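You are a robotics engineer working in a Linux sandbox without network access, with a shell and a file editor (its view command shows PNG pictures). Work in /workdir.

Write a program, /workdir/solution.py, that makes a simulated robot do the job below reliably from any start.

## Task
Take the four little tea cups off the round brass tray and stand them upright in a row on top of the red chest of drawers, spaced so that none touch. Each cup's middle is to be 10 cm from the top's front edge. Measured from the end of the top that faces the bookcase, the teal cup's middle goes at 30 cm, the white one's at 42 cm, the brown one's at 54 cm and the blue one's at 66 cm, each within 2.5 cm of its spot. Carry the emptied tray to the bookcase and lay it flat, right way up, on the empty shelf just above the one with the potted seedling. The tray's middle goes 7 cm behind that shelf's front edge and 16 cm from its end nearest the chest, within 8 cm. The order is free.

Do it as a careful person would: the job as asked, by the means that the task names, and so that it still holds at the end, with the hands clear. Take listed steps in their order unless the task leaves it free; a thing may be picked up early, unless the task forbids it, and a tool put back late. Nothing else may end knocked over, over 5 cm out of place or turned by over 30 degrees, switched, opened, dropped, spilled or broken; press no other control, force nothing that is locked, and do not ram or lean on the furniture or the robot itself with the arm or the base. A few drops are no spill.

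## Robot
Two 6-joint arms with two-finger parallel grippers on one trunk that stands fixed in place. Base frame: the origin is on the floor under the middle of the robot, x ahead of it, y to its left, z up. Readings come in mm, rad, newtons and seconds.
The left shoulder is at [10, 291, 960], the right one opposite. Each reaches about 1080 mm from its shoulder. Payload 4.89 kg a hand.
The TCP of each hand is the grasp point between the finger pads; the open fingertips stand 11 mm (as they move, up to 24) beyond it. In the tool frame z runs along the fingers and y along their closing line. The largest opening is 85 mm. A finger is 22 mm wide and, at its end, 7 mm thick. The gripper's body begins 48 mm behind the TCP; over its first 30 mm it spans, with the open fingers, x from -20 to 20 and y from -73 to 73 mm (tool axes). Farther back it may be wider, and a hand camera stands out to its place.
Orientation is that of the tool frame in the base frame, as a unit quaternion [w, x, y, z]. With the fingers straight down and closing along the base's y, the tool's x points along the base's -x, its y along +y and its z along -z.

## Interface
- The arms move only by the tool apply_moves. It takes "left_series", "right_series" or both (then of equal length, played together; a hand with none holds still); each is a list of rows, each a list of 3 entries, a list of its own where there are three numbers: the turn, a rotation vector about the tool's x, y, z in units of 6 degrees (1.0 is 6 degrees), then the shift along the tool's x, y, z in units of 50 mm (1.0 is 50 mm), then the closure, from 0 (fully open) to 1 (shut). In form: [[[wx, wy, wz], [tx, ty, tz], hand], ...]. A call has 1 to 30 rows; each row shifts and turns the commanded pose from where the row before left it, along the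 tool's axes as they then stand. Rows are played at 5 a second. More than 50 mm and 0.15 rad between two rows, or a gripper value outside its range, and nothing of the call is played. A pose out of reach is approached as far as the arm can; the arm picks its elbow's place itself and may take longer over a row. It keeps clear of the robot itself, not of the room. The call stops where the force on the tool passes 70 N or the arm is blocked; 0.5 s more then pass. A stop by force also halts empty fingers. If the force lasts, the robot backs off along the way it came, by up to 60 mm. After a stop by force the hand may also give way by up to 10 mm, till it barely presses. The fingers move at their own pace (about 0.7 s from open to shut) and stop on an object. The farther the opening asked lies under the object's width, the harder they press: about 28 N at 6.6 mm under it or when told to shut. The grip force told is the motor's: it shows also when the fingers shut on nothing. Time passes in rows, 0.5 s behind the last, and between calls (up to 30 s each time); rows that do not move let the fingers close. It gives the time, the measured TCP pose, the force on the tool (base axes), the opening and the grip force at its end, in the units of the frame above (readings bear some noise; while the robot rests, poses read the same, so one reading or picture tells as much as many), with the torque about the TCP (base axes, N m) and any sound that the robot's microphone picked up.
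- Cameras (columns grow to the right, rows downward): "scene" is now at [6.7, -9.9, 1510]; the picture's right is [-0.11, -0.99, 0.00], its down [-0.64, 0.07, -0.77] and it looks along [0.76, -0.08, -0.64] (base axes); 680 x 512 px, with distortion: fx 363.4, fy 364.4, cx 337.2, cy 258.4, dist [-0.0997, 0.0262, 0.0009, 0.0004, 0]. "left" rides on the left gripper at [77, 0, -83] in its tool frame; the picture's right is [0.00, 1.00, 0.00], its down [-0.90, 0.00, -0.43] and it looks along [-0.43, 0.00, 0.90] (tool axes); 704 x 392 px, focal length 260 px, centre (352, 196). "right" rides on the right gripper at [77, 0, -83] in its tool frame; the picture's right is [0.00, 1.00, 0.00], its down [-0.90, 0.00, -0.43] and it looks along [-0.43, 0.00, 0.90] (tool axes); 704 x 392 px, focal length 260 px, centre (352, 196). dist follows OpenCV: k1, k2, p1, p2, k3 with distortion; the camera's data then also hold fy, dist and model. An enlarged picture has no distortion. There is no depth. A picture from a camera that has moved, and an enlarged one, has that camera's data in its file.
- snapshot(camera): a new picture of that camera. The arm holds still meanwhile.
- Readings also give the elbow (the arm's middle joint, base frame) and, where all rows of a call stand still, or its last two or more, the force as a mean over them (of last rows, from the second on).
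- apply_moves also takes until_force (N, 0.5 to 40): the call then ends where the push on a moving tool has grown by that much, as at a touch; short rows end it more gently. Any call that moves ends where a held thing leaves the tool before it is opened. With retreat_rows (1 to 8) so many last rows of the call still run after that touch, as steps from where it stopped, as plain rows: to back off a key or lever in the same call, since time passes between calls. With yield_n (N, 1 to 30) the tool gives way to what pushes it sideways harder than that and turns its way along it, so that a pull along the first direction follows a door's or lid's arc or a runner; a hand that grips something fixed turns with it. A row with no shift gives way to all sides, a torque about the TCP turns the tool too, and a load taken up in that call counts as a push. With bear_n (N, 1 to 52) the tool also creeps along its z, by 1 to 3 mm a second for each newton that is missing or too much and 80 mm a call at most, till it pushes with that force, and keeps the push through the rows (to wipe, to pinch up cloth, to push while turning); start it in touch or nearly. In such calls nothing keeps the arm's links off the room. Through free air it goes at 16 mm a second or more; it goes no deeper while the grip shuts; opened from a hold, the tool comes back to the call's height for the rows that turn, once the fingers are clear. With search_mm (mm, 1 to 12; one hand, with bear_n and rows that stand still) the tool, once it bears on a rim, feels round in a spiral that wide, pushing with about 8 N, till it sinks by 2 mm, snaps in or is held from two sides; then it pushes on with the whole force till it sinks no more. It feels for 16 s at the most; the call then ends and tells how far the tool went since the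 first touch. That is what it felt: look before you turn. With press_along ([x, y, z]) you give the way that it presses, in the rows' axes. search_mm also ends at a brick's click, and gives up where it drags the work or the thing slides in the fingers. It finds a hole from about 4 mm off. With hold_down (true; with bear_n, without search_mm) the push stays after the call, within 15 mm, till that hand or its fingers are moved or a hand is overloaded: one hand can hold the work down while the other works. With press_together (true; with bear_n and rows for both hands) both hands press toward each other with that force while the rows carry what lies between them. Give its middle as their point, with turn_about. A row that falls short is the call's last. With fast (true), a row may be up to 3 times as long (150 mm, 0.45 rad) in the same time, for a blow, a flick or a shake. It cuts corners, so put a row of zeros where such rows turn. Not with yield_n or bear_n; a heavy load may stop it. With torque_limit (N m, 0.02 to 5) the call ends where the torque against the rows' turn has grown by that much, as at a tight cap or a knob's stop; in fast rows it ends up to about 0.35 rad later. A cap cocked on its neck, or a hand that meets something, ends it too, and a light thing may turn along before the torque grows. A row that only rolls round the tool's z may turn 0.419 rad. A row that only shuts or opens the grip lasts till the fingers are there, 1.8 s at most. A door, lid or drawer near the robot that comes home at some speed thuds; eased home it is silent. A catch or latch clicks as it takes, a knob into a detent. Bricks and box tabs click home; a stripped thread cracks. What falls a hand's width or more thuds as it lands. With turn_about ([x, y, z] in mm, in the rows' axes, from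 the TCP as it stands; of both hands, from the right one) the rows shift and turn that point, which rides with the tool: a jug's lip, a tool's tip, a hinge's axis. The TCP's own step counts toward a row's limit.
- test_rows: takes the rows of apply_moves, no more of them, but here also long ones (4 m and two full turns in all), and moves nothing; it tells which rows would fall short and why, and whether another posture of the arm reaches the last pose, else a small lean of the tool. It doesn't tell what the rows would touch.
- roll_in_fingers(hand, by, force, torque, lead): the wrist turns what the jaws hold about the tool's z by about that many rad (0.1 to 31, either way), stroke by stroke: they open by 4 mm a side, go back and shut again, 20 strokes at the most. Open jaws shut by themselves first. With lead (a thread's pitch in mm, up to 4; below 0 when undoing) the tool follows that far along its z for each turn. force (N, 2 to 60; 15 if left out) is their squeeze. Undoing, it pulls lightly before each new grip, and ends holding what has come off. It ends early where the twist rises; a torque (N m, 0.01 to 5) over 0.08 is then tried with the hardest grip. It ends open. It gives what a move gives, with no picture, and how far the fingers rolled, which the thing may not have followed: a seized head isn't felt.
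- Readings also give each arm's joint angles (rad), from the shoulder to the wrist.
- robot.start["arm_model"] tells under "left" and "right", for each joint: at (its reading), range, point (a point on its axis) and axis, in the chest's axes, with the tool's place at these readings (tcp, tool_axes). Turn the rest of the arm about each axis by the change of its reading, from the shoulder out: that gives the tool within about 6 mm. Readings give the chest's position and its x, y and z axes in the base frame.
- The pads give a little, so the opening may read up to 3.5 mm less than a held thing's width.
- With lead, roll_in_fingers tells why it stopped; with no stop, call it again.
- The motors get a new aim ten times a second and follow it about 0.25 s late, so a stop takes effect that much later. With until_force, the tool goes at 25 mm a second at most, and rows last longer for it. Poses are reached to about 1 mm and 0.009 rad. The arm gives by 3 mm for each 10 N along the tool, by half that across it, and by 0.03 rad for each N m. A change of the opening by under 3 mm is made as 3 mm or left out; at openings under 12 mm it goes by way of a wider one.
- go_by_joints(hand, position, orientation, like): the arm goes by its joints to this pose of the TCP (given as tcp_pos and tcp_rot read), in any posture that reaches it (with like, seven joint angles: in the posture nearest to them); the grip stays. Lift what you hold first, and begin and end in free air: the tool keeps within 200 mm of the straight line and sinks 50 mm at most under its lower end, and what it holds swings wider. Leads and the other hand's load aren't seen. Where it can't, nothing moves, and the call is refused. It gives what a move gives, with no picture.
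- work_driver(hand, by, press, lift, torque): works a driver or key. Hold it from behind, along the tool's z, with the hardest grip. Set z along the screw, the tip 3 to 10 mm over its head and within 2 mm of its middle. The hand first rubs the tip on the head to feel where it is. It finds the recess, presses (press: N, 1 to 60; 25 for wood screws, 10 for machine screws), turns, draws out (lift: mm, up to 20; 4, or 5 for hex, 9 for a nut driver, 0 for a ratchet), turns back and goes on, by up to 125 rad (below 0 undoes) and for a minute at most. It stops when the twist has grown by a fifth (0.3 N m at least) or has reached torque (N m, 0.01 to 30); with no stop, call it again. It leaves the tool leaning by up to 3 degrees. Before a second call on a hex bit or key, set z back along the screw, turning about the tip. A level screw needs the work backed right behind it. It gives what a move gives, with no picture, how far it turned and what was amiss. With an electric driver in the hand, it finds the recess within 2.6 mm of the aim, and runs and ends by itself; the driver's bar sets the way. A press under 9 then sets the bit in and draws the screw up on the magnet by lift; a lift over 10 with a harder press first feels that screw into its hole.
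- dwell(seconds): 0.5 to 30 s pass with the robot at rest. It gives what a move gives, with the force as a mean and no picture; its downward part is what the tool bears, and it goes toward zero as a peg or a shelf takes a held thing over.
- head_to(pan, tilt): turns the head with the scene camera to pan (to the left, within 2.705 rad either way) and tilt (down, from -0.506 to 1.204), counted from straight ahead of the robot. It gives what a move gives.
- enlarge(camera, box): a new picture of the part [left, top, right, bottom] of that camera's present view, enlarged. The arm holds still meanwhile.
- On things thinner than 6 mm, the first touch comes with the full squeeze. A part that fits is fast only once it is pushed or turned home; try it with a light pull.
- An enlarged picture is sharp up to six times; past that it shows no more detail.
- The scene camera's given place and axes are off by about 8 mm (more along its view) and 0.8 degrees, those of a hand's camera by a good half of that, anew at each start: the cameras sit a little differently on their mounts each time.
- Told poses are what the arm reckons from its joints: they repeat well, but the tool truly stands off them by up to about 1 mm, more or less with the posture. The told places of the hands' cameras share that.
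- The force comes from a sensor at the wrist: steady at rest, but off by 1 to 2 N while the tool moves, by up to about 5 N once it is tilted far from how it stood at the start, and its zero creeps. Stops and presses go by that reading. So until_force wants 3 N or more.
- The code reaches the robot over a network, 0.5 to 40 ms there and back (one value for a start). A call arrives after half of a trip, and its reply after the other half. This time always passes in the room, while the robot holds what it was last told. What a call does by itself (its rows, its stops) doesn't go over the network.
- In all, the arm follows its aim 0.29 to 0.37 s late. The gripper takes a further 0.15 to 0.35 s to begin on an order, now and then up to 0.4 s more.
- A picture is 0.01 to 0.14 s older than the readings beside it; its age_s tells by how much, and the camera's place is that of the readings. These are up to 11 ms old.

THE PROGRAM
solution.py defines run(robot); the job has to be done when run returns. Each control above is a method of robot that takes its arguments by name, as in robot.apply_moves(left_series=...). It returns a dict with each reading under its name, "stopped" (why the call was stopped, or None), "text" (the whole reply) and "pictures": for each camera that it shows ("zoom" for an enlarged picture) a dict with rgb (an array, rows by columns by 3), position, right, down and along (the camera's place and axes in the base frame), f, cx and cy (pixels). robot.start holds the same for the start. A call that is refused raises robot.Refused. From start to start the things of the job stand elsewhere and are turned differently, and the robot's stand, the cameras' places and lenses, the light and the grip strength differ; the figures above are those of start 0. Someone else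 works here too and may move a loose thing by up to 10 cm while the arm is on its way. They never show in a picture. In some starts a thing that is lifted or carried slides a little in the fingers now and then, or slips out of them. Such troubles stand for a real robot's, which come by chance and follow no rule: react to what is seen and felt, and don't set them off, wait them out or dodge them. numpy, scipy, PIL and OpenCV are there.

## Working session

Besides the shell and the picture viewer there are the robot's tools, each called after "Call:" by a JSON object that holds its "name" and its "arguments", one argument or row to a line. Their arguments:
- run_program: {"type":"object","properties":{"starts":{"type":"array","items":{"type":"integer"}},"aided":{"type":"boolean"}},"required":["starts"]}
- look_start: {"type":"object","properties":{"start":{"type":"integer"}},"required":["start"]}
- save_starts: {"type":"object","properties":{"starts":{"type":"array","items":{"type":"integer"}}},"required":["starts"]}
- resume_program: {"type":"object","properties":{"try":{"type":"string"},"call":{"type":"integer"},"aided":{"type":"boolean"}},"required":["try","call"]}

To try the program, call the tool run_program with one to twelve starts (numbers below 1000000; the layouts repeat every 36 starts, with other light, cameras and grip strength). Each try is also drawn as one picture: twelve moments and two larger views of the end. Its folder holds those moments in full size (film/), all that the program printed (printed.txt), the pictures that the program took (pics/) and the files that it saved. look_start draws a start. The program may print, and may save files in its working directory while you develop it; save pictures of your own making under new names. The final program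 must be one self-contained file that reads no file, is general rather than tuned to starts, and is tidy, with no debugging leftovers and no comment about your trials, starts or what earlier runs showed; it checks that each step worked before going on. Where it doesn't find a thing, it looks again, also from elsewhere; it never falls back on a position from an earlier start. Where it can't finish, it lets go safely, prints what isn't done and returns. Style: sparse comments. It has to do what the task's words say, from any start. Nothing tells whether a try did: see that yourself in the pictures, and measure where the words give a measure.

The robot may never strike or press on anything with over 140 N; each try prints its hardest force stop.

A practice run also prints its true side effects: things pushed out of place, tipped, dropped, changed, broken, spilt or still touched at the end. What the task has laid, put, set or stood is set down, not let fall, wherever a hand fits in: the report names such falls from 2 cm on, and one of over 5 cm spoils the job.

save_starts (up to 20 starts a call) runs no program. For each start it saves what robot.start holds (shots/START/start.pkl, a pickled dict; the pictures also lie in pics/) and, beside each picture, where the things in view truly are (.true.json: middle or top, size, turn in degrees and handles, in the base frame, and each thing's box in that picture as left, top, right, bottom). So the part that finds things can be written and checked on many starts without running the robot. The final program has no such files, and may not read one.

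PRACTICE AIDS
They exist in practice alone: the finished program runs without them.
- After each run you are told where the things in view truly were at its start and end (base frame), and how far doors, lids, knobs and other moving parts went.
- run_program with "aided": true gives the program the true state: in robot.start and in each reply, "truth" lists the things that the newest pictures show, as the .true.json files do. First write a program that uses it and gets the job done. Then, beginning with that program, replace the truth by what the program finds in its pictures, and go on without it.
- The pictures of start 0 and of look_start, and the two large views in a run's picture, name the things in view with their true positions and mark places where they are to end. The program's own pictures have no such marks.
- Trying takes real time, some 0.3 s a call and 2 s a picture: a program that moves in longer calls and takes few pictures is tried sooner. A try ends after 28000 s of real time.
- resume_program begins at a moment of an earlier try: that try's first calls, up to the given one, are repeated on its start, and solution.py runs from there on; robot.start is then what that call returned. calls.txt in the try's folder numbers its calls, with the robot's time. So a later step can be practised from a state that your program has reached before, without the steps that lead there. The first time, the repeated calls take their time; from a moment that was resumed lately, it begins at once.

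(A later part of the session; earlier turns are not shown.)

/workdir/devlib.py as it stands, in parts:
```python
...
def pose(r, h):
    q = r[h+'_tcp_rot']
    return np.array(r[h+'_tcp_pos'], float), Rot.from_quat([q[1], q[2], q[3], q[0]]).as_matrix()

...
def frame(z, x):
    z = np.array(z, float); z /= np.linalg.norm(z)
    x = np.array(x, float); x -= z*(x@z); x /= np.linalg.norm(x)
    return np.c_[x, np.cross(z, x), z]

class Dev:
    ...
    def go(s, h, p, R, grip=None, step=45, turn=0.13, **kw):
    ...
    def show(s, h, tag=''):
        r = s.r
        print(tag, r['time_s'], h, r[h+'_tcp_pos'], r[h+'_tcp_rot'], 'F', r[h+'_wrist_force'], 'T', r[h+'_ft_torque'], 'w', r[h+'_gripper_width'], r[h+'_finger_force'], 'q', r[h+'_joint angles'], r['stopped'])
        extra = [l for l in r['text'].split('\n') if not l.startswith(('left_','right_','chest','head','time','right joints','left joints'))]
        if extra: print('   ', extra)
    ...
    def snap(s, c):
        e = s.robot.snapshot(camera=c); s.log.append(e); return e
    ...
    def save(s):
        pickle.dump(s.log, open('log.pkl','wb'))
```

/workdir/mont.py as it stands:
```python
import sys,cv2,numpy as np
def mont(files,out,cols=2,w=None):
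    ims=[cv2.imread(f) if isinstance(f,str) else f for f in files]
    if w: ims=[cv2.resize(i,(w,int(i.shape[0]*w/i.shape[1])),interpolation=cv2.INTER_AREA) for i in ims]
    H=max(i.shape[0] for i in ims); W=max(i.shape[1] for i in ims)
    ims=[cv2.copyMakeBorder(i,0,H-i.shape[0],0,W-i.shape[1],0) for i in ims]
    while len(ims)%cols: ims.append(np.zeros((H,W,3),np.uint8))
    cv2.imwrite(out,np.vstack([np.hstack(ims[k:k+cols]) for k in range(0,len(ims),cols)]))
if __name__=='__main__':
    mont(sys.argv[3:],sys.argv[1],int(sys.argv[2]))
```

```bash
cd /workdir; grep -v '^    \[' runs/006_start0/printed.txt | cut -c1-175 | sed 's/ q \[.*//' | head -24; ls runs/006_start0/pics/*.png | xargs -n1 basename | tr '\n' ' '; P=runs/006_start0/pics; python3 mont.py pics/a.png 2 $(ls $P/*left.png | sed -n 2,4p) $(ls $P/*right.png | tail -3) $(ls $P/*zoom.png | tail -1)
```

```text
 2.9 left [730.3, -56.0, 1086.3] [0.144, 0.377, 0.913, -0.06] F [-0.7, 0.6, 0.1] T [-0.1, -0.1, 0.01] w 76.4 0.1
 4.7 left [730.4, -55.2, 996.6] [0.144, 0.381, 0.911, -0.06] F [-0.6, 0.4, 0.4] T [-0.05, -0.09, 0.03] w 76.4 0.0
 6.3 left [729.6, -55.0, 996.2] [0.145, 0.377, 0.913, -0.06] F [-0.6, 0.3, 0.4] T [-0.04, -0.09, 0.02] w 61.6 27.1
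 7.4 left [729.4, -55.0, 1025.3] [0.145, 0.377, 0.913, -0.06] F [-0.7, 0.7, -0.7] T [-0.12, -0.1, 0.0] w 61.6 27.1
[([646.0, -76.0, 976.0], 0), ([655.0, -150.0, 976.0], 0), ([729.0, -56.0, 1006.0], 0), ([740.0, -140.0, 976.0], 0)]
 8.6 left [730.5, -55.0, 1051.2] [0.145, 0.377, 0.913, -0.06] F [-0.8, 0.6, -0.5] T [-0.1, -0.11, 0.0] w 61.6 27.2
 10.9 left [739.5, 179.9, 1051.3] [0.154, 0.17, 0.973, -0.025] F [0.1, -0.1, -0.4] T [0.01, 0.0, 0.01] w 61.6 27.4
 12.2 left [739.5, 180.3, 1001.0] [0.155, 0.165, 0.974, -0.029] F [-0.6, 0.2, 0.4] T [-0.03, -0.06, 0.01] w 61.6 27.1
 14.0 left [738.9, 180.1, 990.9] [0.156, 0.165, 0.973, -0.026] F [-0.2, 0.0, 1.2] T [0.01, -0.1, 0.0] w 61.6 27.3
 15.6 left [739.2, 180.0, 991.0] [0.151, 0.17, 0.973, -0.028] F [-0.9, 0.2, 0.6] T [-0.02, -0.12, 0.02] w 81.3 0.0
 16.7 left [738.7, 179.8, 1080.6] [0.154, 0.166, 0.974, -0.023] F [-0.6, 0.2, 0.1] T [-0.04, -0.1, 0.0] w 81.3 0.0
[([646.0, -76.0, 976.0], 0), ([655.0, -150.0, 976.0], 0), ([738.0, 179.0, 971.0], 0), ([740.0, -140.0, 976.0], 0)]
 18.9 left [645.5, -76.2, 1086.8] [0.146, 0.377, 0.913, -0.06] F [-0.5, 0.4, -0.1] T [-0.09, -0.08, 0.01] w 77.1 0.0
 20.6 left [645.7, -76.2, 995.9] [0.147, 0.377, 0.912, -0.062] F [-0.4, 0.2, 0.6] T [-0.04, -0.05, 0.01] w 77.1 0.0
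 22.2 left [646.4, -75.5, 995.9] [0.141, 0.381, 0.912, -0.059] F [-0.6, 0.1, 0.3] T [-0.06, -0.07, 0.01] w 61.6 27.3
 23.6 left [646.2, -76.4, 1025.6] [0.144, 0.378, 0.913, -0.058] F [-0.7, 0.5, -0.2] T [-0.08, -0.09, 0.01] w 61.6 27.3
[([646.0, -78.0, 1006.0], 0), ([655.0, -150.0, 976.0], 0), ([738.0, 179.0, 971.0], 0), ([740.0, -140.0, 976.0], 0)]
 24.8 left [645.5, -75.8, 1051.7] [0.147, 0.377, 0.912, -0.062] F [-1.0, 0.5, -0.5] T [-0.09, -0.14, 0.01] w 61.6 27.4
 28.9 left [739.0, 420.4, 1051.0] [0.157, 0.0, 0.988, 0.002] F [-0.6, -0.6, 0.2] T [0.08, -0.09, 0.02] w 61.6 27.8
 30.2 left [739.2, 419.1, 1001.8] [0.156, 0.0, 0.988, -0.002] F [-0.6, 0.1, 0.6] T [-0.03, -0.08, 0.0] w 61.6 27.7
 32.0 left [739.1, 420.1, 990.8] [0.156, 0.0, 0.988, -0.001] F [0.0, -0.4, 2.1] T [0.05, -0.04, 0.01] w 61.6 27.3
 33.6 left [739.1, 420.1, 990.7] [0.156, 0.0, 0.988, -0.001] F [-0.5, -0.1, 1.0] T [0.01, -0.06, 0.01] w 81.3 0.0
 35.0 left [739.1, 420.1, 1080.6] [0.157, 0.001, 0.988, 0.003] F [-1.1, 0.0, 0.5] T [0.0, -0.16, -0.02] w 81.3 0.1
[([739.0, 419.0, 971.0], 0), ([655.0, -150.0, 976.0], 0), ([738.0, 179.0, 971.0], 0), ([740.0, -140.0, 976.0], 0)]
000_left.png 000_right.png 000_scene.png 002_left.png 004_left.png 008_left.png 009_zoom.png 017_zoom.png 020_left.png 022_left.png 025_left.png 026_zoom.png 035_zoom.png 038_left.png 040_left.png 043_left.png 044_zoom.png 053_zoom.png 055_left.png 058_left.png 061_left.png 062_zoom.png 071_zoom.png 075_right.png 077_right.png 079_right.png 080_zoom.png 084_right.png 085_zoom.png 088_zoom.png 
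```

View /workdir/pics/a.png

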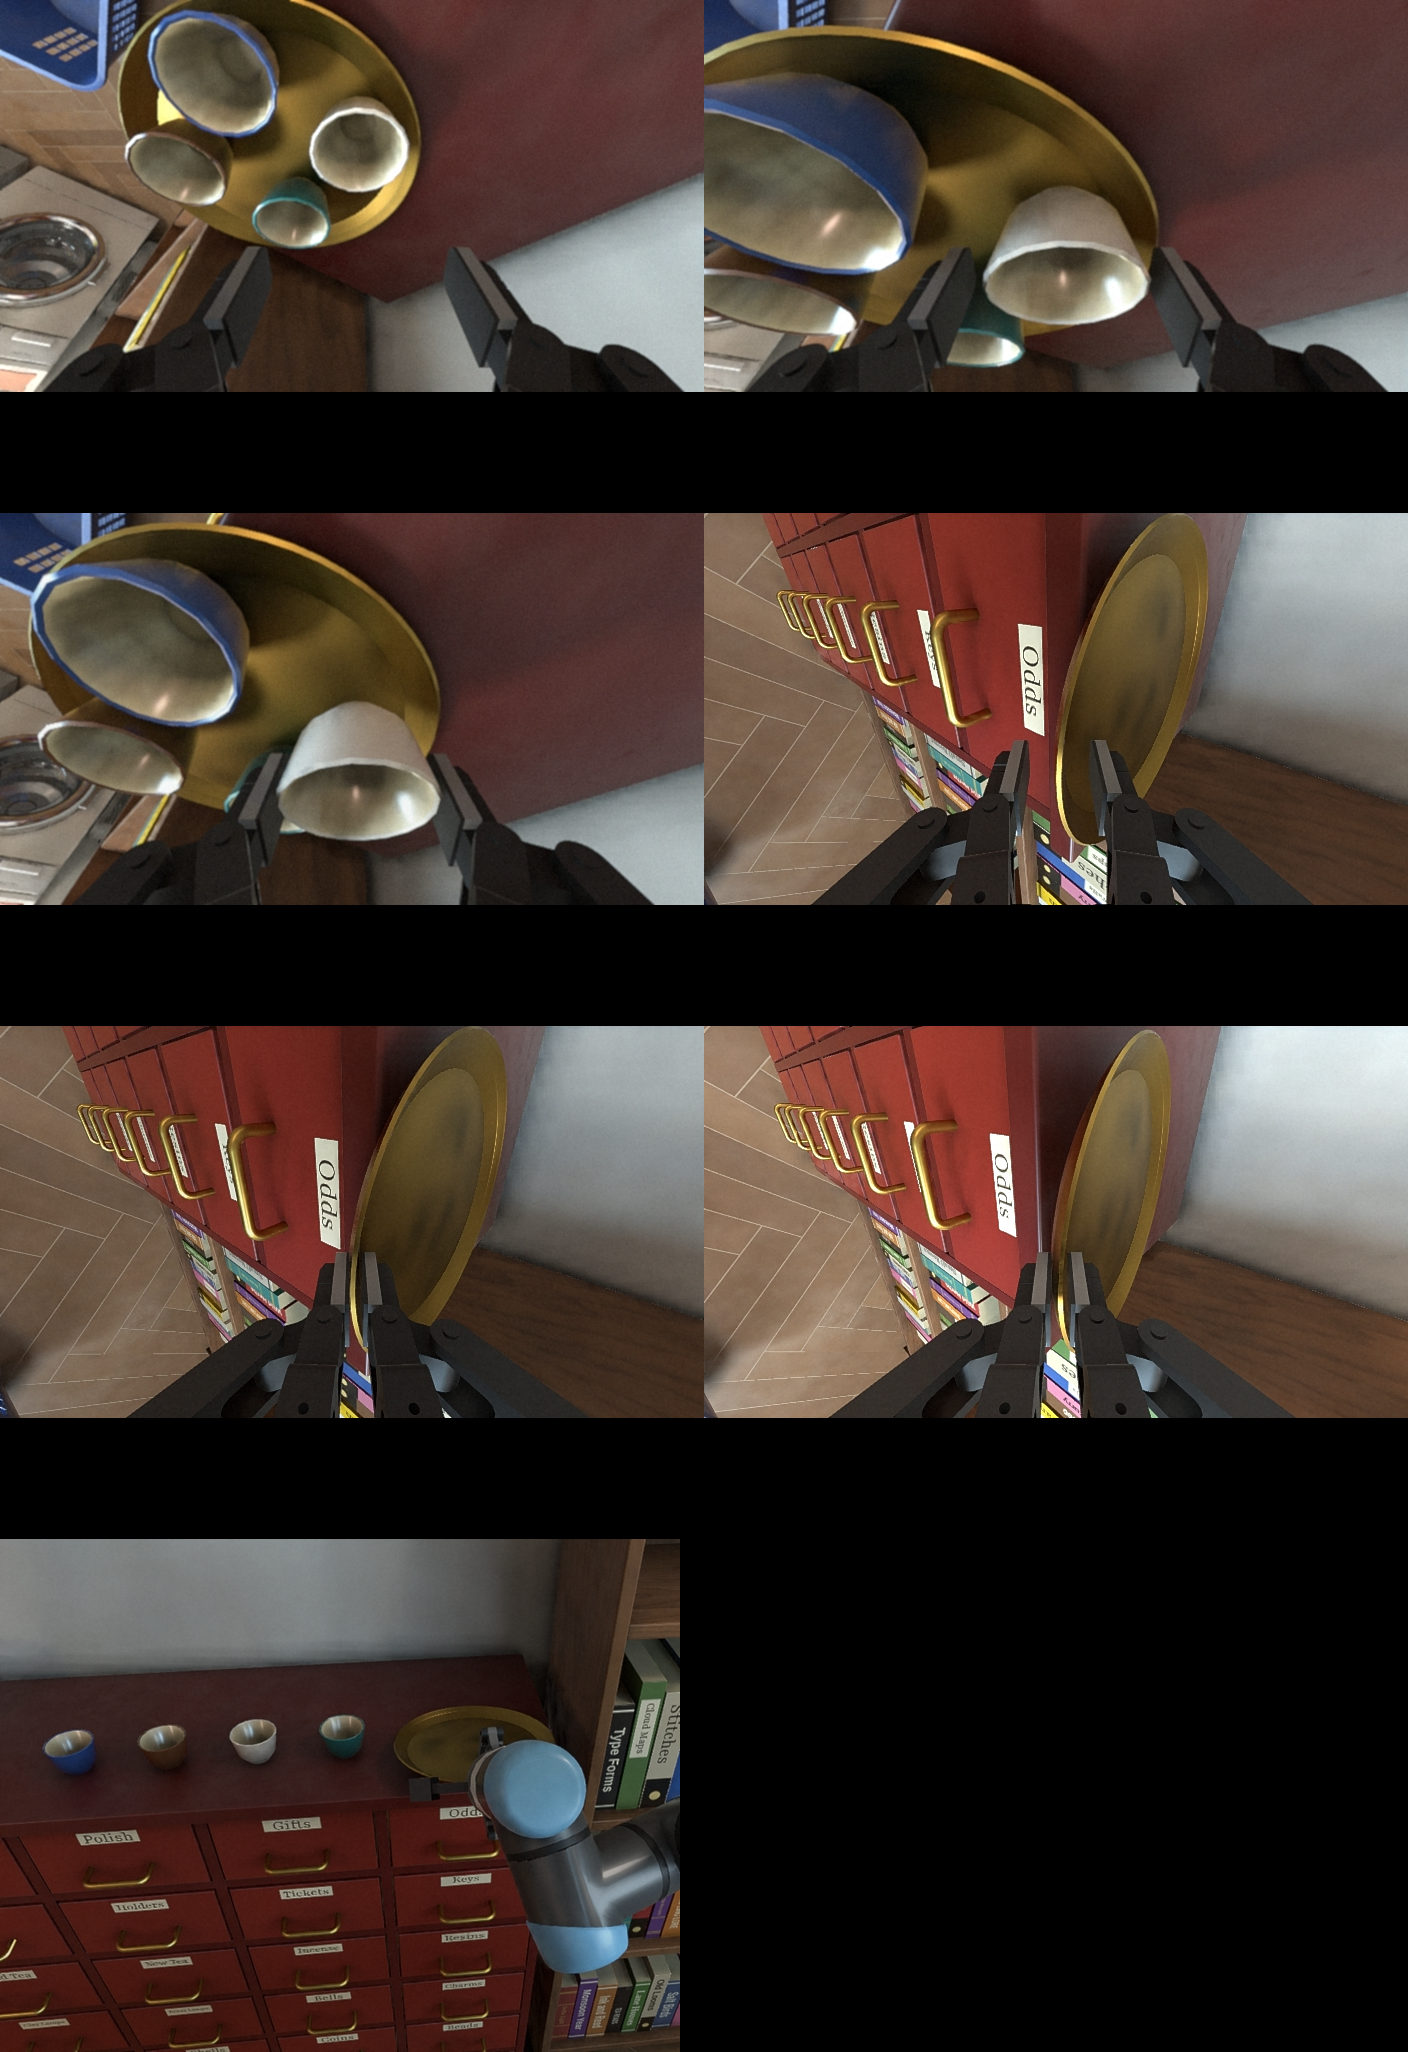

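```bash
cd /workdir; tail -16 runs/006_start0/calls.txt | head -5; cat > prog.py <<'E'
def tool(az, tilt, roll=0):
    u = np.array([np.cos(az), np.sin(az), 0])
    z = u*np.sin(tilt) - np.array([0,0,np.cos(tilt)])
    return frame(z, -u) @ Rot.from_rotvec([0,0,roll]).as_matrix()

def run(robot):
    d = Dev(robot)
    def tr(name='tray'):
        e = robot.enlarge(camera='scene', box=[250,170,430,305])
        t = [t for t in e['truth'] if name in t['name']]
        print([(t['centre'], t['tilt'], t['foot_top_z']) for t in t])
        return t[0]
    up = np.array([0,0,1.])
    d.go('right', [450,-120,1100], tool(0, np.radians(60), np.pi/2), 0.45)
    for al, rtip in [(0,72),(8,72),(16,74),(25,80)]:
        c = np.array(tr()['centre']); c[2] = 950
        a = np.radians(al)
        R = tool(0, np.pi/2-a, np.pi/2)
        z = R[:,2]; n = np.array([np.sin(a),0,np.cos(a)])
        lo = min(n@np.array([-r,0,h]) for r,h in [(72,0),(80,0),(94,3),(105,11)]); hi = n@np.array([-109,0,19])
        mid = (lo+hi)/2
        tip = np.array([-rtip,0,0.]); p = c + n*mid + z*(z@tip-23)
        print('alpha', al, 'gap', hi-lo, p)
        d.go('right', p-z*60, R, 0.55)
        d.go('right', p, R, step=15)
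        d.r = robot.dwell(seconds=1); d.show('right','base')
        d.go('right', p, R, 1)
        d.snap('right'); tr()
        d.go('right', p+up*45, R, step=5)
        d.r = robot.dwell(seconds=1); d.show('right','lifted')
        d.snap('right'); tr()
        d.go('right', p+up*2, R, step=5); tr()
        d.go('right', p+up*0, R, 0.55)
        d.go('right', p-z*60, R, 0.55)
    d.save()
E
cat devlib.py prog.py > solution.py
```

```text
59 69.9 s apply_moves
60 69.9 s enlarge
61 72.2 s apply_moves
62 75.8 s apply_moves
63 75.8 s snapshot
```

Call:
{"name": "resume_program", "arguments": {
  "try": "runs/006_start0",
  "call": 61,
  "aided": true
}}

```text
start 0: the program ran to its end; ended at 140 s after 61 calls; force stops 0; side effects: none; picture: runs/007_start0/film.png
truly, at the start (base frame, mm): tea cup middle [646.0, -76.0, 976.0], turned 90.0 degrees; apothecary chest top top [817.0, 250.0, 950.0], turned -90.0 degrees; tea cup middle [655.0, -150.0, 976.0], turned 90.0 degrees; tea cup middle [730.0, -55.0, 976.0], turned 90.0 degrees; tea cup middle [740.0, -140.0, 976.0], turned 90.0 degrees; offering tray middle [707.0, -120.0, 959.0], turned 90.0 degrees; bookcase fourth shelf top [842.0, -690.0, 1140.0], turned -90.0 degrees
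truly, at the end (base frame, mm): tea cup middle [739.0, 419.0, 971.0], turned 135.0 degrees; apothecary chest top top [817.0, 250.0, 950.0], turned -90.0 degrees; tea cup middle [739.0, 299.0, 971.0], turned 125.0 degrees; tea cup middle [738.0, 179.0, 971.0], turned 116.0 degrees; tea cup middle [738.0, 59.0, 971.0], turned 107.0 degrees; offering tray middle [708.0, -122.0, 959.0], turned 88.0 degrees; bookcase fourth shelf top [842.0, -690.0, 1140.0], turned -90.0 degrees; apothecary chest odds drawer middle [767.0, -104.0, 847.0], slid to 0.0 (shut 0.0, open 230.0); apothecary chest keys drawer middle [767.0, -104.0, 708.0], slid to 0.0 (shut 0.0, open 230.0); book middle [826.0, -333.0, 901.0], turned 0.0 degrees; apothecary chest gifts drawer middle [767.0, 132.0, 847.0], slid to 0.0 (shut 0.0, open 230.0); book middle [819.0, -372.0, 920.0], turned 0.0 degrees; book middle [815.0, -414.0, 910.0], turned 0.0 degrees; apothecary chest tickets drawer middle [767.0, 132.0, 708.0], slid to 0.0 (shut 0.0, open 230.0); book middle [835.0, -457.0, 915.0], turned 0.0 degrees
truly, parts that move: apothecary chest odds drawer slides from 0 (shut) to 230 (open) mm: 0 at the start, 0 to 0 on the way, 0 at the end; apothecary chest gifts drawer slides from 0 (shut) to 230 (open) mm: 0 at the start, 0 to 0 on the way, 0 at the end; apothecary chest keys drawer slides from 0 (shut) to 230 (open) mm: 0 at the start, 0 to 0 on the way, 0 at the end; apothecary chest tickets drawer slides from 0 (shut) to 230 (open) mm: 0 at the start, 0 to 0 on the way, 0 at the end; apothecary chest resins drawer slides from 0 (shut) to 230 (open) mm: 0 at the start, 0 to 0 on the way, 0 at the end; apothecary chest polish drawer slides from 0 (shut) to 230 (open) mm: 0 at the start, 0 to 0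 on the way, 0 at the end; apothecary chest holders drawer slides from 0 (shut) to 230 (open) mm: 0 at the start, 0 to 0 on the way, 0 at the end; apothecary chest incense drawer slides from 0 (shut) to 230 (open) mm: 0 at the start, 0 to 0 on the way, 0 at the end
 w 10.6 26.8 q [0.445, 0.532, 0.0, 2.159, 3.969, 2.0, 1.7] None
[([706.0, -121.0, 1012.0], 4, [994.0, 1031.0])]
 121.2 right [611.7, -120.9, 961.2] [0.428, 0.564, 0.565, 0.424] F [-0.7, 1.7, -8.2] T [0.06, 0.03, -0.21] w 10.6 27.4 q [0.443, 0.641, 0.0, 2.155, 4.061, 2.0, 1.695] None
[([707.0, -122.0, 967.0], 4, [950.0, 984.0])]
 123.7 right [611.8, -119.7, 959.0] [0.425, 0.566, 0.563, 0.426] F [-0.3, 1.9, -3.1] T [0.05, -0.42, -0.23] w 38.0 0.1 q [0.445, 0.646, 0.0, 2.154, 4.063, 1.998, 1.705] None
 124.8 right [554.1, -120.1, 975.4] [0.425, 0.566, 0.563, 0.426] F [0.2, 1.4, -4.3] T [0.08, -0.55, -0.17] w 38.0 0.1 q [0.511, 0.557, 0.0, 2.276, 4.088, 2.059, 1.726] None
[([708.0, -121.0, 959.0], 0, [950.0, 969.0])]
alpha 25 gap 8.161650666475904 [ 607.52813214 -121.          960.52057411]
 126.1 right [553.4, -120.8, 986.2] [0.381, 0.594, 0.598, 0.38] F [-0.3, 2.2, -3.6] T [-0.01, -0.47, -0.29] w 38.0 0.1 q [0.492, 0.396, 0.0, 2.292, 3.773, 2.012, 1.785] None
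 127.6 right [607.6, -121.1, 960.5] [0.379, 0.596, 0.597, 0.38] F [-0.6, 1.6, -3.2] T [0.02, -0.43, -0.2] w 38.0 0.1 q [0.431, 0.518, 0.0, 2.183, 3.8, 1.957, 1.763] None
base 129.1 right [607.4, -121.0, 960.5] [0.379, 0.596, 0.597, 0.38] F [-0.9, 1.9, -3.2] T [0.0, -0.44, -0.23] w 38.0 0.1 q [0.431, 0.518, 0.0, 2.185, 3.8, 1.955, 1.765] None
 130.8 right [607.5, -121.1, 961.1] [0.378, 0.598, 0.598, 0.378] F [0.0, 1.6, -0.6] T [-0.07, -0.18, -0.13] w 8.7 27.6 q [0.431, 0.515, 0.0, 2.183, 3.786, 1.958, 1.766] None
[([708.0, -121.0, 960.0], 0, [950.0, 970.0])]
 133.4 right [607.0, -121.0, 1004.8] [0.384, 0.595, 0.595, 0.381] F [-0.5, 1.9, -8.2] T [0.01, 0.04, -0.23] w 9.9 28.4 q [0.435, 0.414, 0.0, 2.173, 3.691, 1.967, 1.761] None
lifted 134.9 right [607.2, -121.1, 1004.5] [0.384, 0.595, 0.595, 0.381] F [-0.5, 2.1, -8.3] T [-0.01, 0.04, -0.27] w 9.9 27.5 q [0.435, 0.415, 0.0, 2.173, 3.691, 1.967, 1.761] None
[([707.0, -122.0, 996.0], 4, [980.0, 1013.0])]
 137.4 right [607.5, -121.3, 963.5] [0.385, 0.594, 0.594, 0.382] F [-0.4, 1.6, -5.7] T [0.03, -0.1, -0.17] w 9.9 27.1 q [0.435, 0.52, 0.0, 2.183, 3.812, 1.967, 1.758] None
[([707.0, -122.0, 960.0], 1, [949.0, 972.0])]
 139.1 right [607.9, -121.0, 960.6] [0.373, 0.598, 0.599, 0.38] F [-0.7, 1.9, -2.7] T [0.0, -0.38, -0.22] w 38.4 0.0 q [0.426, 0.511, 0.0, 2.187, 3.786, 1.943, 1.768] None
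 140.2 right [553.1, -120.6, 985.3] [0.38, 0.597, 0.597, 0.378] F [-0.6, 2.3, -3.3] T [-0.01, -0.45, -0.3] w 38.4 0.1 q [0.494, 0.396, 0.0, 2.29, 3.766, 2.016, 1.796] None
```

```bash
cd /workdir; sed 's/ q \[.*\]//; s/\] \[[^]]*\] F/] F/' runs/007_start0/printed.txt | cut -c1-170 | head -48;  P=runs/007_start0/pics; python3 mont.py pics/a.png 2 $(ls $P/*right.png | tail -8 | head -6)
```

```text
 76.0 right [449.9, -120.1, 1099.9] F [-0.3, 1.6, -2.7] T [0.0, -0.33, -0.19] w 47.1 0.0 None
[([707.0, -120.0, 959.0], 0, [950.0, 969.0])]
alpha 0 gap 19.0 [ 612.  -120.   959.5]
 77.7 right [552.2, -120.6, 959.6] F [-1.6, 1.7, -4.0] T [0.14, -0.56, -0.19] w 38.4 0.1 None
 79.2 right [612.1, -120.5, 959.4] F [-1.6, 1.1, -4.8] T [0.14, -0.64, -0.08] w 38.4 0.0 None
base 80.7 right [612.0, -120.5, 959.6] F [-1.8, 1.5, -4.7] T [0.14, -0.63, -0.14] w 38.0 0.1 None
 82.3 right [611.0, -120.0, 957.5] F [-4.4, 2.1, -4.5] T [0.14, -0.1, -0.13] w 16.0 24.1 None
[([705.0, -119.0, 974.0], 10, [946.0, 1003.0])]
 85.1 right [612.8, -120.4, 1005.7] F [-1.8, 1.4, -10.2] T [0.17, -0.26, -0.15] w 16.0 24.3 None
lifted 86.6 right [612.7, -120.3, 1005.6] F [-1.6, 1.3, -10.0] T [0.16, -0.24, -0.13] w 16.0 24.1 None
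[([705.0, -120.0, 1027.0], 12, [993.0, 1060.0])]
 89.2 right [611.6, -120.7, 962.4] F [-2.0, 1.1, -7.4] T [0.15, -0.15, -0.09] w 16.0 24.3 None
[([705.0, -120.0, 982.0], 11, [950.0, 1013.0])]
 90.8 right [611.5, -119.3, 959.5] F [-1.9, 1.8, -4.4] T [0.15, -0.6, -0.18] w 38.4 0.1 None
 91.9 right [552.5, -120.5, 960.3] F [-1.4, 1.1, -4.4] T [0.16, -0.59, -0.1] w 38.4 0.1 None
[([707.0, -119.0, 959.0], 0, [950.0, 969.0])]
alpha 8 gap 14.779073378247938 [ 613.09730594 -119.          959.41605412]
 93.1 right [553.6, -119.0, 967.2] F [-1.4, 1.6, -3.9] T [0.12, -0.54, -0.19] w 38.4 0.1 None
 94.8 right [613.4, -119.4, 959.6] F [-1.5, 1.8, -4.0] T [0.1, -0.57, -0.2] w 38.4 0.1 None
base 96.3 right [613.3, -119.4, 959.7] F [-1.4, 1.7, -3.9] T [0.1, -0.55, -0.19] w 38.4 0.1 None
 97.9 right [612.4, -118.4, 957.1] F [-4.1, 2.4, -3.7] T [0.13, -0.03, -0.21] w 12.9 25.9 None
[([706.0, -119.0, 968.0], 6, [946.0, 990.0])]
 100.7 right [613.4, -119.8, 1005.8] F [-0.8, 1.7, -9.5] T [0.12, -0.18, -0.2] w 12.9 26.0 None
lifted 102.2 right [613.0, -119.9, 1006.0] F [-1.1, 1.4, -9.5] T [0.13, -0.18, -0.17] w 12.9 25.4 None
[([706.0, -121.0, 1020.0], 9, [994.0, 1046.0])]
 104.7 right [612.3, -119.0, 962.1] F [-4.1, 1.9, -6.5] T [0.13, -0.04, -0.17] w 12.9 26.0 None
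[([705.0, -121.0, 976.0], 8, [951.0, 1001.0])]
 106.4 right [613.9, -118.6, 959.3] F [-1.2, 2.1, -3.9] T [0.11, -0.54, -0.25] w 38.0 0.2 None
 107.5 right [553.8, -119.8, 967.6] F [-0.5, 1.6, -4.0] T [0.12, -0.54, -0.2] w 38.0 0.1 None
[([707.0, -120.0, 959.0], 0, [950.0, 969.0])]
alpha 16 gap 11.245626797758113 [ 611.71619827 -120.          959.21753383]
 108.6 right [554.3, -119.6, 975.4] F [-0.6, 2.0, -3.8] T [0.05, -0.52, -0.26] w 38.0 0.1 None
 110.1 right [611.5, -119.2, 959.3] F [-0.5, 1.5, -3.5] T [0.07, -0.47, -0.18] w 38.0 0.1 None
base 111.7 right [611.5, -119.2, 959.4] F [-0.9, 1.8, -3.6] T [0.08, -0.51, -0.22] w 38.0 0.1 None
 114.2 right [611.6, -120.4, 959.1] F [-0.6, 2.0, -3.0] T [0.05, 0.06, -0.25] w 10.6 26.9 None
[([707.0, -121.0, 963.0], 3, [949.0, 978.0])]
 117.1 right [610.8, -120.4, 1004.9] F [-0.9, 1.6, -8.3] T [0.08, -0.04, -0.18] w 10.6 27.1 None
lifted 118.6 right [610.9, -120.5, 1004.8] F [-0.8, 2.1, -8.9] T [0.05, -0.11, -0.26] w 10.6 26.8 None
[([706.0, -121.0, 1012.0], 4, [994.0, 1031.0])]
 121.2 right [611.7, -120.9, 961.2] F [-0.7, 1.7, -8.2] T [0.06, 0.03, -0.21] w 10.6 27.4 None
[([707.0, -122.0, 967.0], 4, [950.0, 984.0])]
 123.7 right [611.8, -119.7, 959.0] F [-0.3, 1.9, -3.1] T [0.05, -0.42, -0.23] w 38.0 0.1 None
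 124.8 right [554.1, -120.1, 975.4] F [0.2, 1.4, -4.3] T [0.08, -0.55, -0.17] w 38.0 0.1 None
[([708.0, -121.0, 959.0], 0, [950.0, 969.0])]
alpha 25 gap 8.161650666475904 [ 607.52813214 -121.          960.52057411]
 126.1 right [553.4, -120.8, 986.2] F [-0.3, 2.2, -3.6] T [-0.01, -0.47, -0.29] w 38.0 0.1 None
 127.6 right [607.6, -121.1, 960.5] F [-0.6, 1.6, -3.2] T [0.02, -0.43, -0.2] w 38.0 0.1 None
base 129.1 right [607.4, -121.0, 960.5] F [-0.9, 1.9, -3.2] T [0.0, -0.44, -0.23] w 38.0 0.1 None
```

View /workdir/pics/a.png

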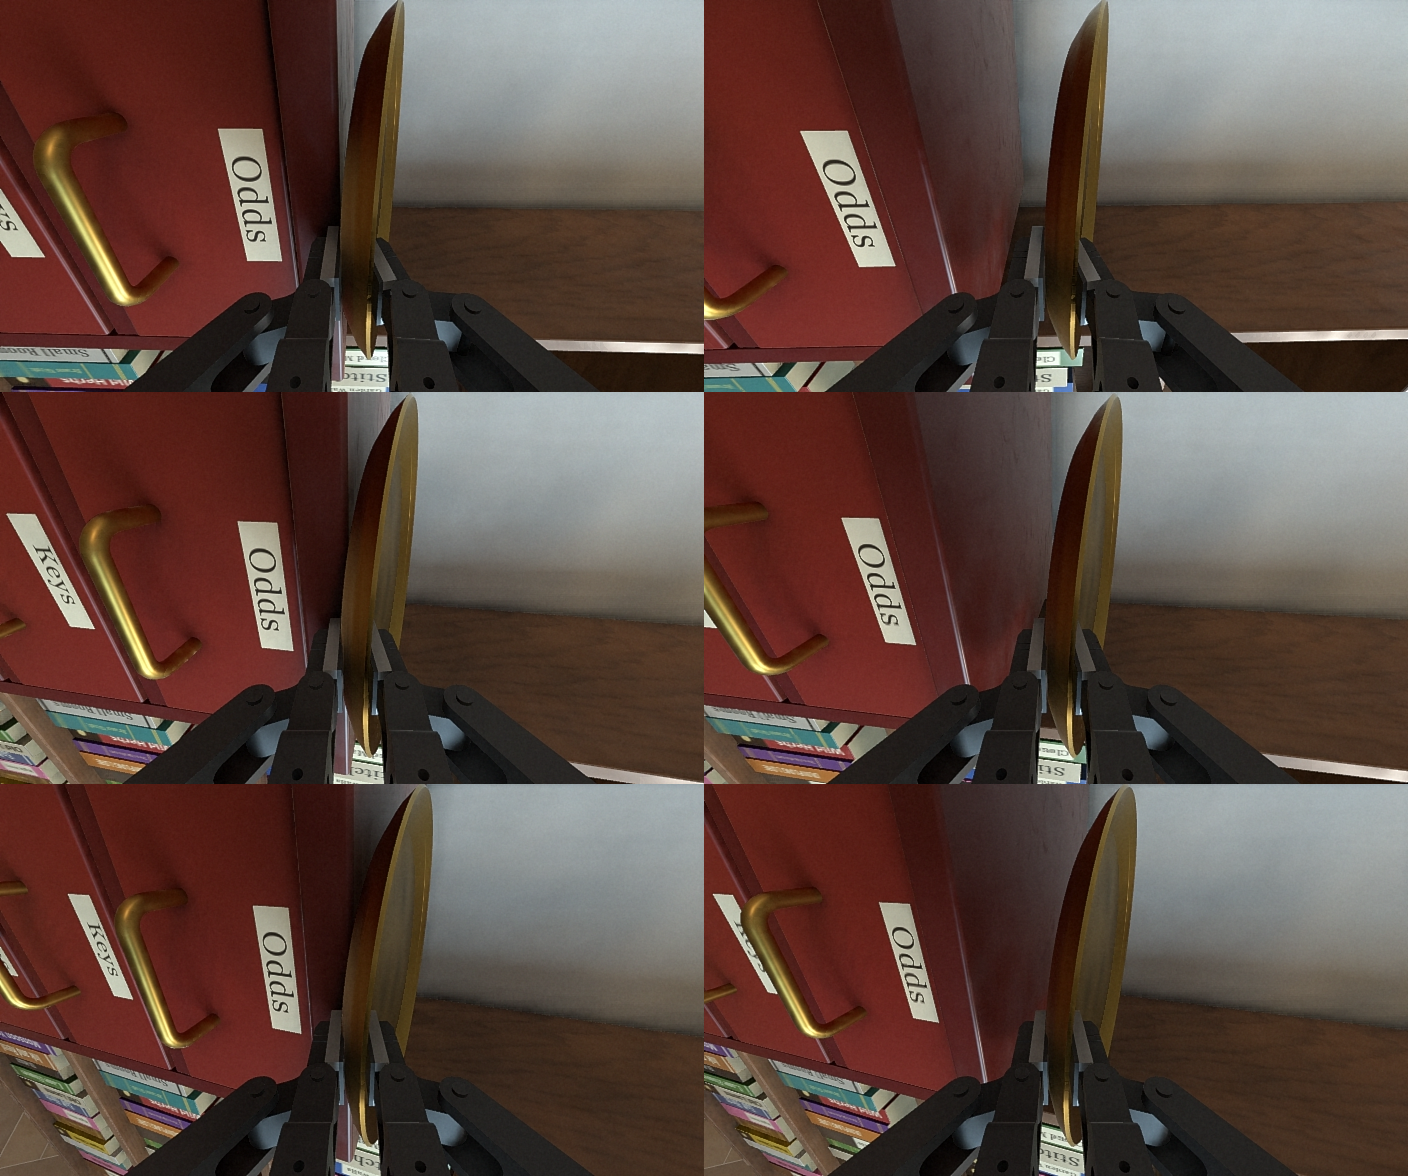

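```bash
cd /workdir; mkdir -p src; cat > src/a_head.py <<'E'
"""Stands four tea cups in a row on the red chest and shelves their brass tray."""
import itertools
from collections import namedtuple

import cv2
import numpy as np
from scipy import ndimage
from scipy.optimize import least_squares, linear_sum_assignment
from scipy.spatial.transform import Rotation

# Lengths are in mm, angles in degrees unless said otherwise.
SPOT_ALONG = {'teal': 300, 'white': 420, 'brown': 540, 'blue': 660}
SPOT_BACK = 100
TRAY_ALONG, TRAY_BACK = 160, 70

CUP_R, CUP_H = 31.0, 43.0
TRAY_R, TRAY_H, TRAY_FLOOR = 110.0, 19.0, 5.0
OPENING = 85.0
UP = np.array([0.0, 0.0, 1.0])


class Trouble(Exception):
    """A step did not work."""


def unit(v):
    return np.asarray(v, float) / np.linalg.norm(v)


def heading(az):
    return np.array([np.cos(np.radians(az)), np.sin(np.radians(az)), 0.0])


def bearing(v):
    return float(np.degrees(np.arctan2(v[1], v[0])))


def wrap(angle):
    return (angle + 180.0) % 360.0 - 180.0


def gap(a, b):
    return float(np.hypot(a[0] - b[0], a[1] - b[1]))


def at_height(p, z):
    return np.array([p[0], p[1], z], float)

E
cat > src/b_arm.py <<'E'

class Pose(namedtuple('Pose', 'p az tilt roll', defaults=(0.0,))):
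    """The fingers lean from straight down by tilt towards az, and roll about themselves."""

    @property
    def axes(self):
        u, t, r = heading(self.az), np.radians(self.tilt), np.radians(self.roll)
        z = u * np.sin(t) - UP * np.cos(t)
        x = -u * np.cos(t) - UP * np.sin(t)
        y = np.array([-u[1], u[0], 0.0])
        return np.array([x * np.cos(r) + y * np.sin(r), y * np.cos(r) - x * np.sin(r), z]).T

    def moved(self, shift):
        return self._replace(p=self.p + shift)

    def backed(self, distance):
        return self.moved(-distance * self.axes[:, 2])


def between(a, b, step=40.0, turn=7.0):
    swing = abs(b.az - a.az) + abs(b.tilt - a.tilt) + abs(b.roll - a.roll)
    n = max(1, int(np.ceil(max(np.linalg.norm(b.p - a.p) / step, swing / turn))))
    return [Pose(*(u + (v - u) * i / n for u, v in zip(a, b))) for i in range(1, n + 1)]


class Arm:
    """Closed-form kinematics of one arm in its elbow-up posture."""

    def __init__(self, start, hand):
        model = start['arm_model'][hand]
        self.flip = np.array([1.0, -1.0 if hand == 'left' else 1.0, 1.0])
        origin = np.array(start['chest position'])
        point = (np.array(model['point']) + origin) * self.flip
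        tcp = (np.array(model['tcp']) + origin) * self.flip
        q1 = model['at'][0]
        side = np.array([-np.sin(q1), np.cos(q1), 0.0])
        in_plane = lambda v: np.linalg.norm(v - side * (v @ side))
        self.base = point[0]
        self.upper, self.fore = in_plane(point[3] - point[1]), in_plane(point[4] - point[3])
        self.offset = (point[5] - point[0]) @ side
        wrist = point[5] + unit(np.array(model['axis'][5]) * self.flip) * (
            (tcp - point[5]) @ unit(np.array(model['axis'][5]) * self.flip))
        self.link, self.reach = np.linalg.norm(wrist - point[5]), np.linalg.norm(tcp - wrist)
        self.limits = np.delete(np.array(model['range']), 2, axis=0)

    def solve(self, pose):
        """Joint angles (rad) and spheres round the links, or None if the pose is awkward."""
        axes = pose.axes
        p, x, z = pose.p * self.flip, axes[:, 0] * self.flip, axes[:, 2] * self.flip
        wrist = p - self.reach * z
        d = wrist - self.base
        rho = np.hypot(d[0], d[1])
        if rho < self.offset + 60:
            return None
        q1 = np.arctan2(d[1], d[0]) - np.arcsin(self.offset / rho)
        u, n = np.array([np.cos(q1), np.sin(q1), 0]), np.array([-np.sin(q1), np.cos(q1), 0])
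        lean = np.arctan2(z @ u, -z[2])
        link = u * np.cos(lean) + UP * np.sin(lean)
        knee = wrist - self.link * link
        h, v = (knee - self.base) @ u, knee[2] - self.base[2]
        bend = (h * h + v * v - self.upper ** 2 - self.fore ** 2) / (2 * self.upper * self.fore)
        if not -0.93 < bend < 0.93 or abs(z @ n) > 0.94:
            return None
        q3 = np.arccos(bend)
        q2 = np.arctan2(h, v) - np.arctan2(self.fore * np.sin(q3), self.upper + self.fore * bend)
        across = link[[2, 0, 1]] * z[[1, 2, 0]] - link[[1, 2, 0]] * z[[2, 0, 1]]
        q = np.array([q1, q2, q3, lean + q2 + q3, np.pi / 2 - np.arcsin(z @ n),
                      np.arctan2(-across @ x, -link @ x)])
        if np.any(q < self.limits[:, 0] + 0.1) or np.any(q > self.limits[:, 1] - 0.1):
            return None
        elbow = self.base + self.upper * (u * np.sin(q2) + UP * np.cos(q2))
        cuff = knee - self.offset * n
        rods = [(elbow, elbow + self.offset * n, 65), (elbow, cuff, 52), (cuff - 15 * n, knee, 50),
                (knee - 15 * link, wrist, 48), (wrist - 15 * z, p - 110 * z, 46)]
        s = np.linspace(0, 1, 6)[:, None]
        spheres = [np.c_[(a + (b - a) * s) * self.flip, np.full(6, r)] for a, b, r in rods]
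        return q, np.vstack(spheres + [hand_spheres(pose.p, axes)])


HAND_SPHERES = np.array([(0, y, -68, 22) for y in (-52, -26, 0, 26, 52)]
                        + [(0, y, -95, 35) for y in (-30, 30)]
                        + [(77, 0, -88, 25), (50, 0, -105, 22)], float)


def hand_spheres(p, axes):
    return np.c_[p + HAND_SPHERES[:, :3] @ axes.T, HAND_SPHERES[:, 3]]


def finger_points(pose, opening):
    """Points on the outline of both fingers, which reach farther as they close."""
    tip = 11 + 13 * np.sqrt(max(0.0, 1 - opening / OPENING))
    grid = itertools.product((-11, -5.5, 0, 5.5, 11), (-1, 1), ((0, 0), (7, 0), (0, 12), (8, 12), (0, 24), (11, 24),
                                                                (0, 37), (16, 37), (22, 50)))
    local = np.array([(x, side * (opening / 2 + out), tip - back) for x, side, (out, back) in grid])
    return pose.p + local @ pose.axes.T


class Ledge(namedtuple('Ledge', 'corner back along')):
    """A level board: a front corner, the way to its back and the way along its front."""

    def point(self, along, back, up=0.0):
        return self.corner + along * self.along + back * self.back + up * UP

    def local(self, points):
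        return (np.asarray(points)[..., :3] - self.corner) @ np.array([self.along, self.back, UP]).T


def box_distance(points, low, high):
    outside = np.maximum(np.asarray(low) - points, points - np.asarray(high))
    return np.linalg.norm(np.maximum(outside, 0), axis=-1) + np.minimum(outside.max(-1), 0)

E
cat > t_ik.py <<'E'
exec(open('src/a_head.py').read()+open('src/b_arm.py').read())
import pickle,re,time
st=pickle.load(open('shots/0/start.pkl','rb'))
A={h:Arm(st,h) for h in('left','right')}
print(vars(A['left']))
for h,p,q in [('left',Pose(np.array([730.,-55,996]),-45,18),None),('right',Pose(np.array([607.5,-121,960.5]),0,65,90),[0.431, 0.518, 0.0, 2.183, 3.8, 1.957, 1.763]),('left',Pose(np.array([352.7,162.3,1300.7]),0,0),st['left_joint angles']),('left',Pose(np.array([738.9, 299.9, 1001.2]),-10,18),[-0.045, 0.351, 0.0, 1.635, 2.292, 1.501, -0.209])]:
    print(np.round(A[h].solve(p)[0],3),q)
t=time.time()
for i in range(1000): A[h].solve(p)
print(time.time()-t)
E
python3 t_ik.py; sed -n 2p runs/006_start0/printed.txt
```

```text
{'flip': array([ 1., -1.,  1.]), 'base': array([  60.1, -420.1,  960. ]), 'upper': np.float64(425.0273605074703), 'fore': np.float64(392.0658872985011), 'offset': np.float64(133.98391535908743), 'link': np.float64(99.99184580133127), 'reach': np.float64(241.98012474838237), 'limits': array([[-2.96706,  2.96706],
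       [-1.65806,  1.95477],
       [ 0.03491,  2.86234],
       [-1.15192,  4.76475],
       [-2.96706,  2.96706],
       [-3.05433,  3.05433]])}
[ 0.42   0.66   1.166  2.12   1.46  -0.349] None
[0.432 0.52  2.183 3.8   1.96  1.763] [0.431, 0.518, 0.0, 2.183, 3.8, 1.957, 1.763]
[ 0.372 -0.21   1.341  1.131  1.571  0.372] [0.372, -0.209, 0.0, 1.34, 1.131, 1.571, 0.377]
[-0.044  0.35   1.636  2.293  1.504 -0.209] [-0.045, 0.351, 0.0, 1.635, 2.292, 1.501, -0.209]
0.13649702072143555
 4.7 left [730.4, -55.2, 996.6] [0.144, 0.381, 0.911, -0.06] F [-0.6, 0.4, 0.4] T [-0.05, -0.09, 0.03] w 76.4 0.0 q [0.419, 0.66, 0.0, 1.162, 2.117, 1.457, -0.356] None
```

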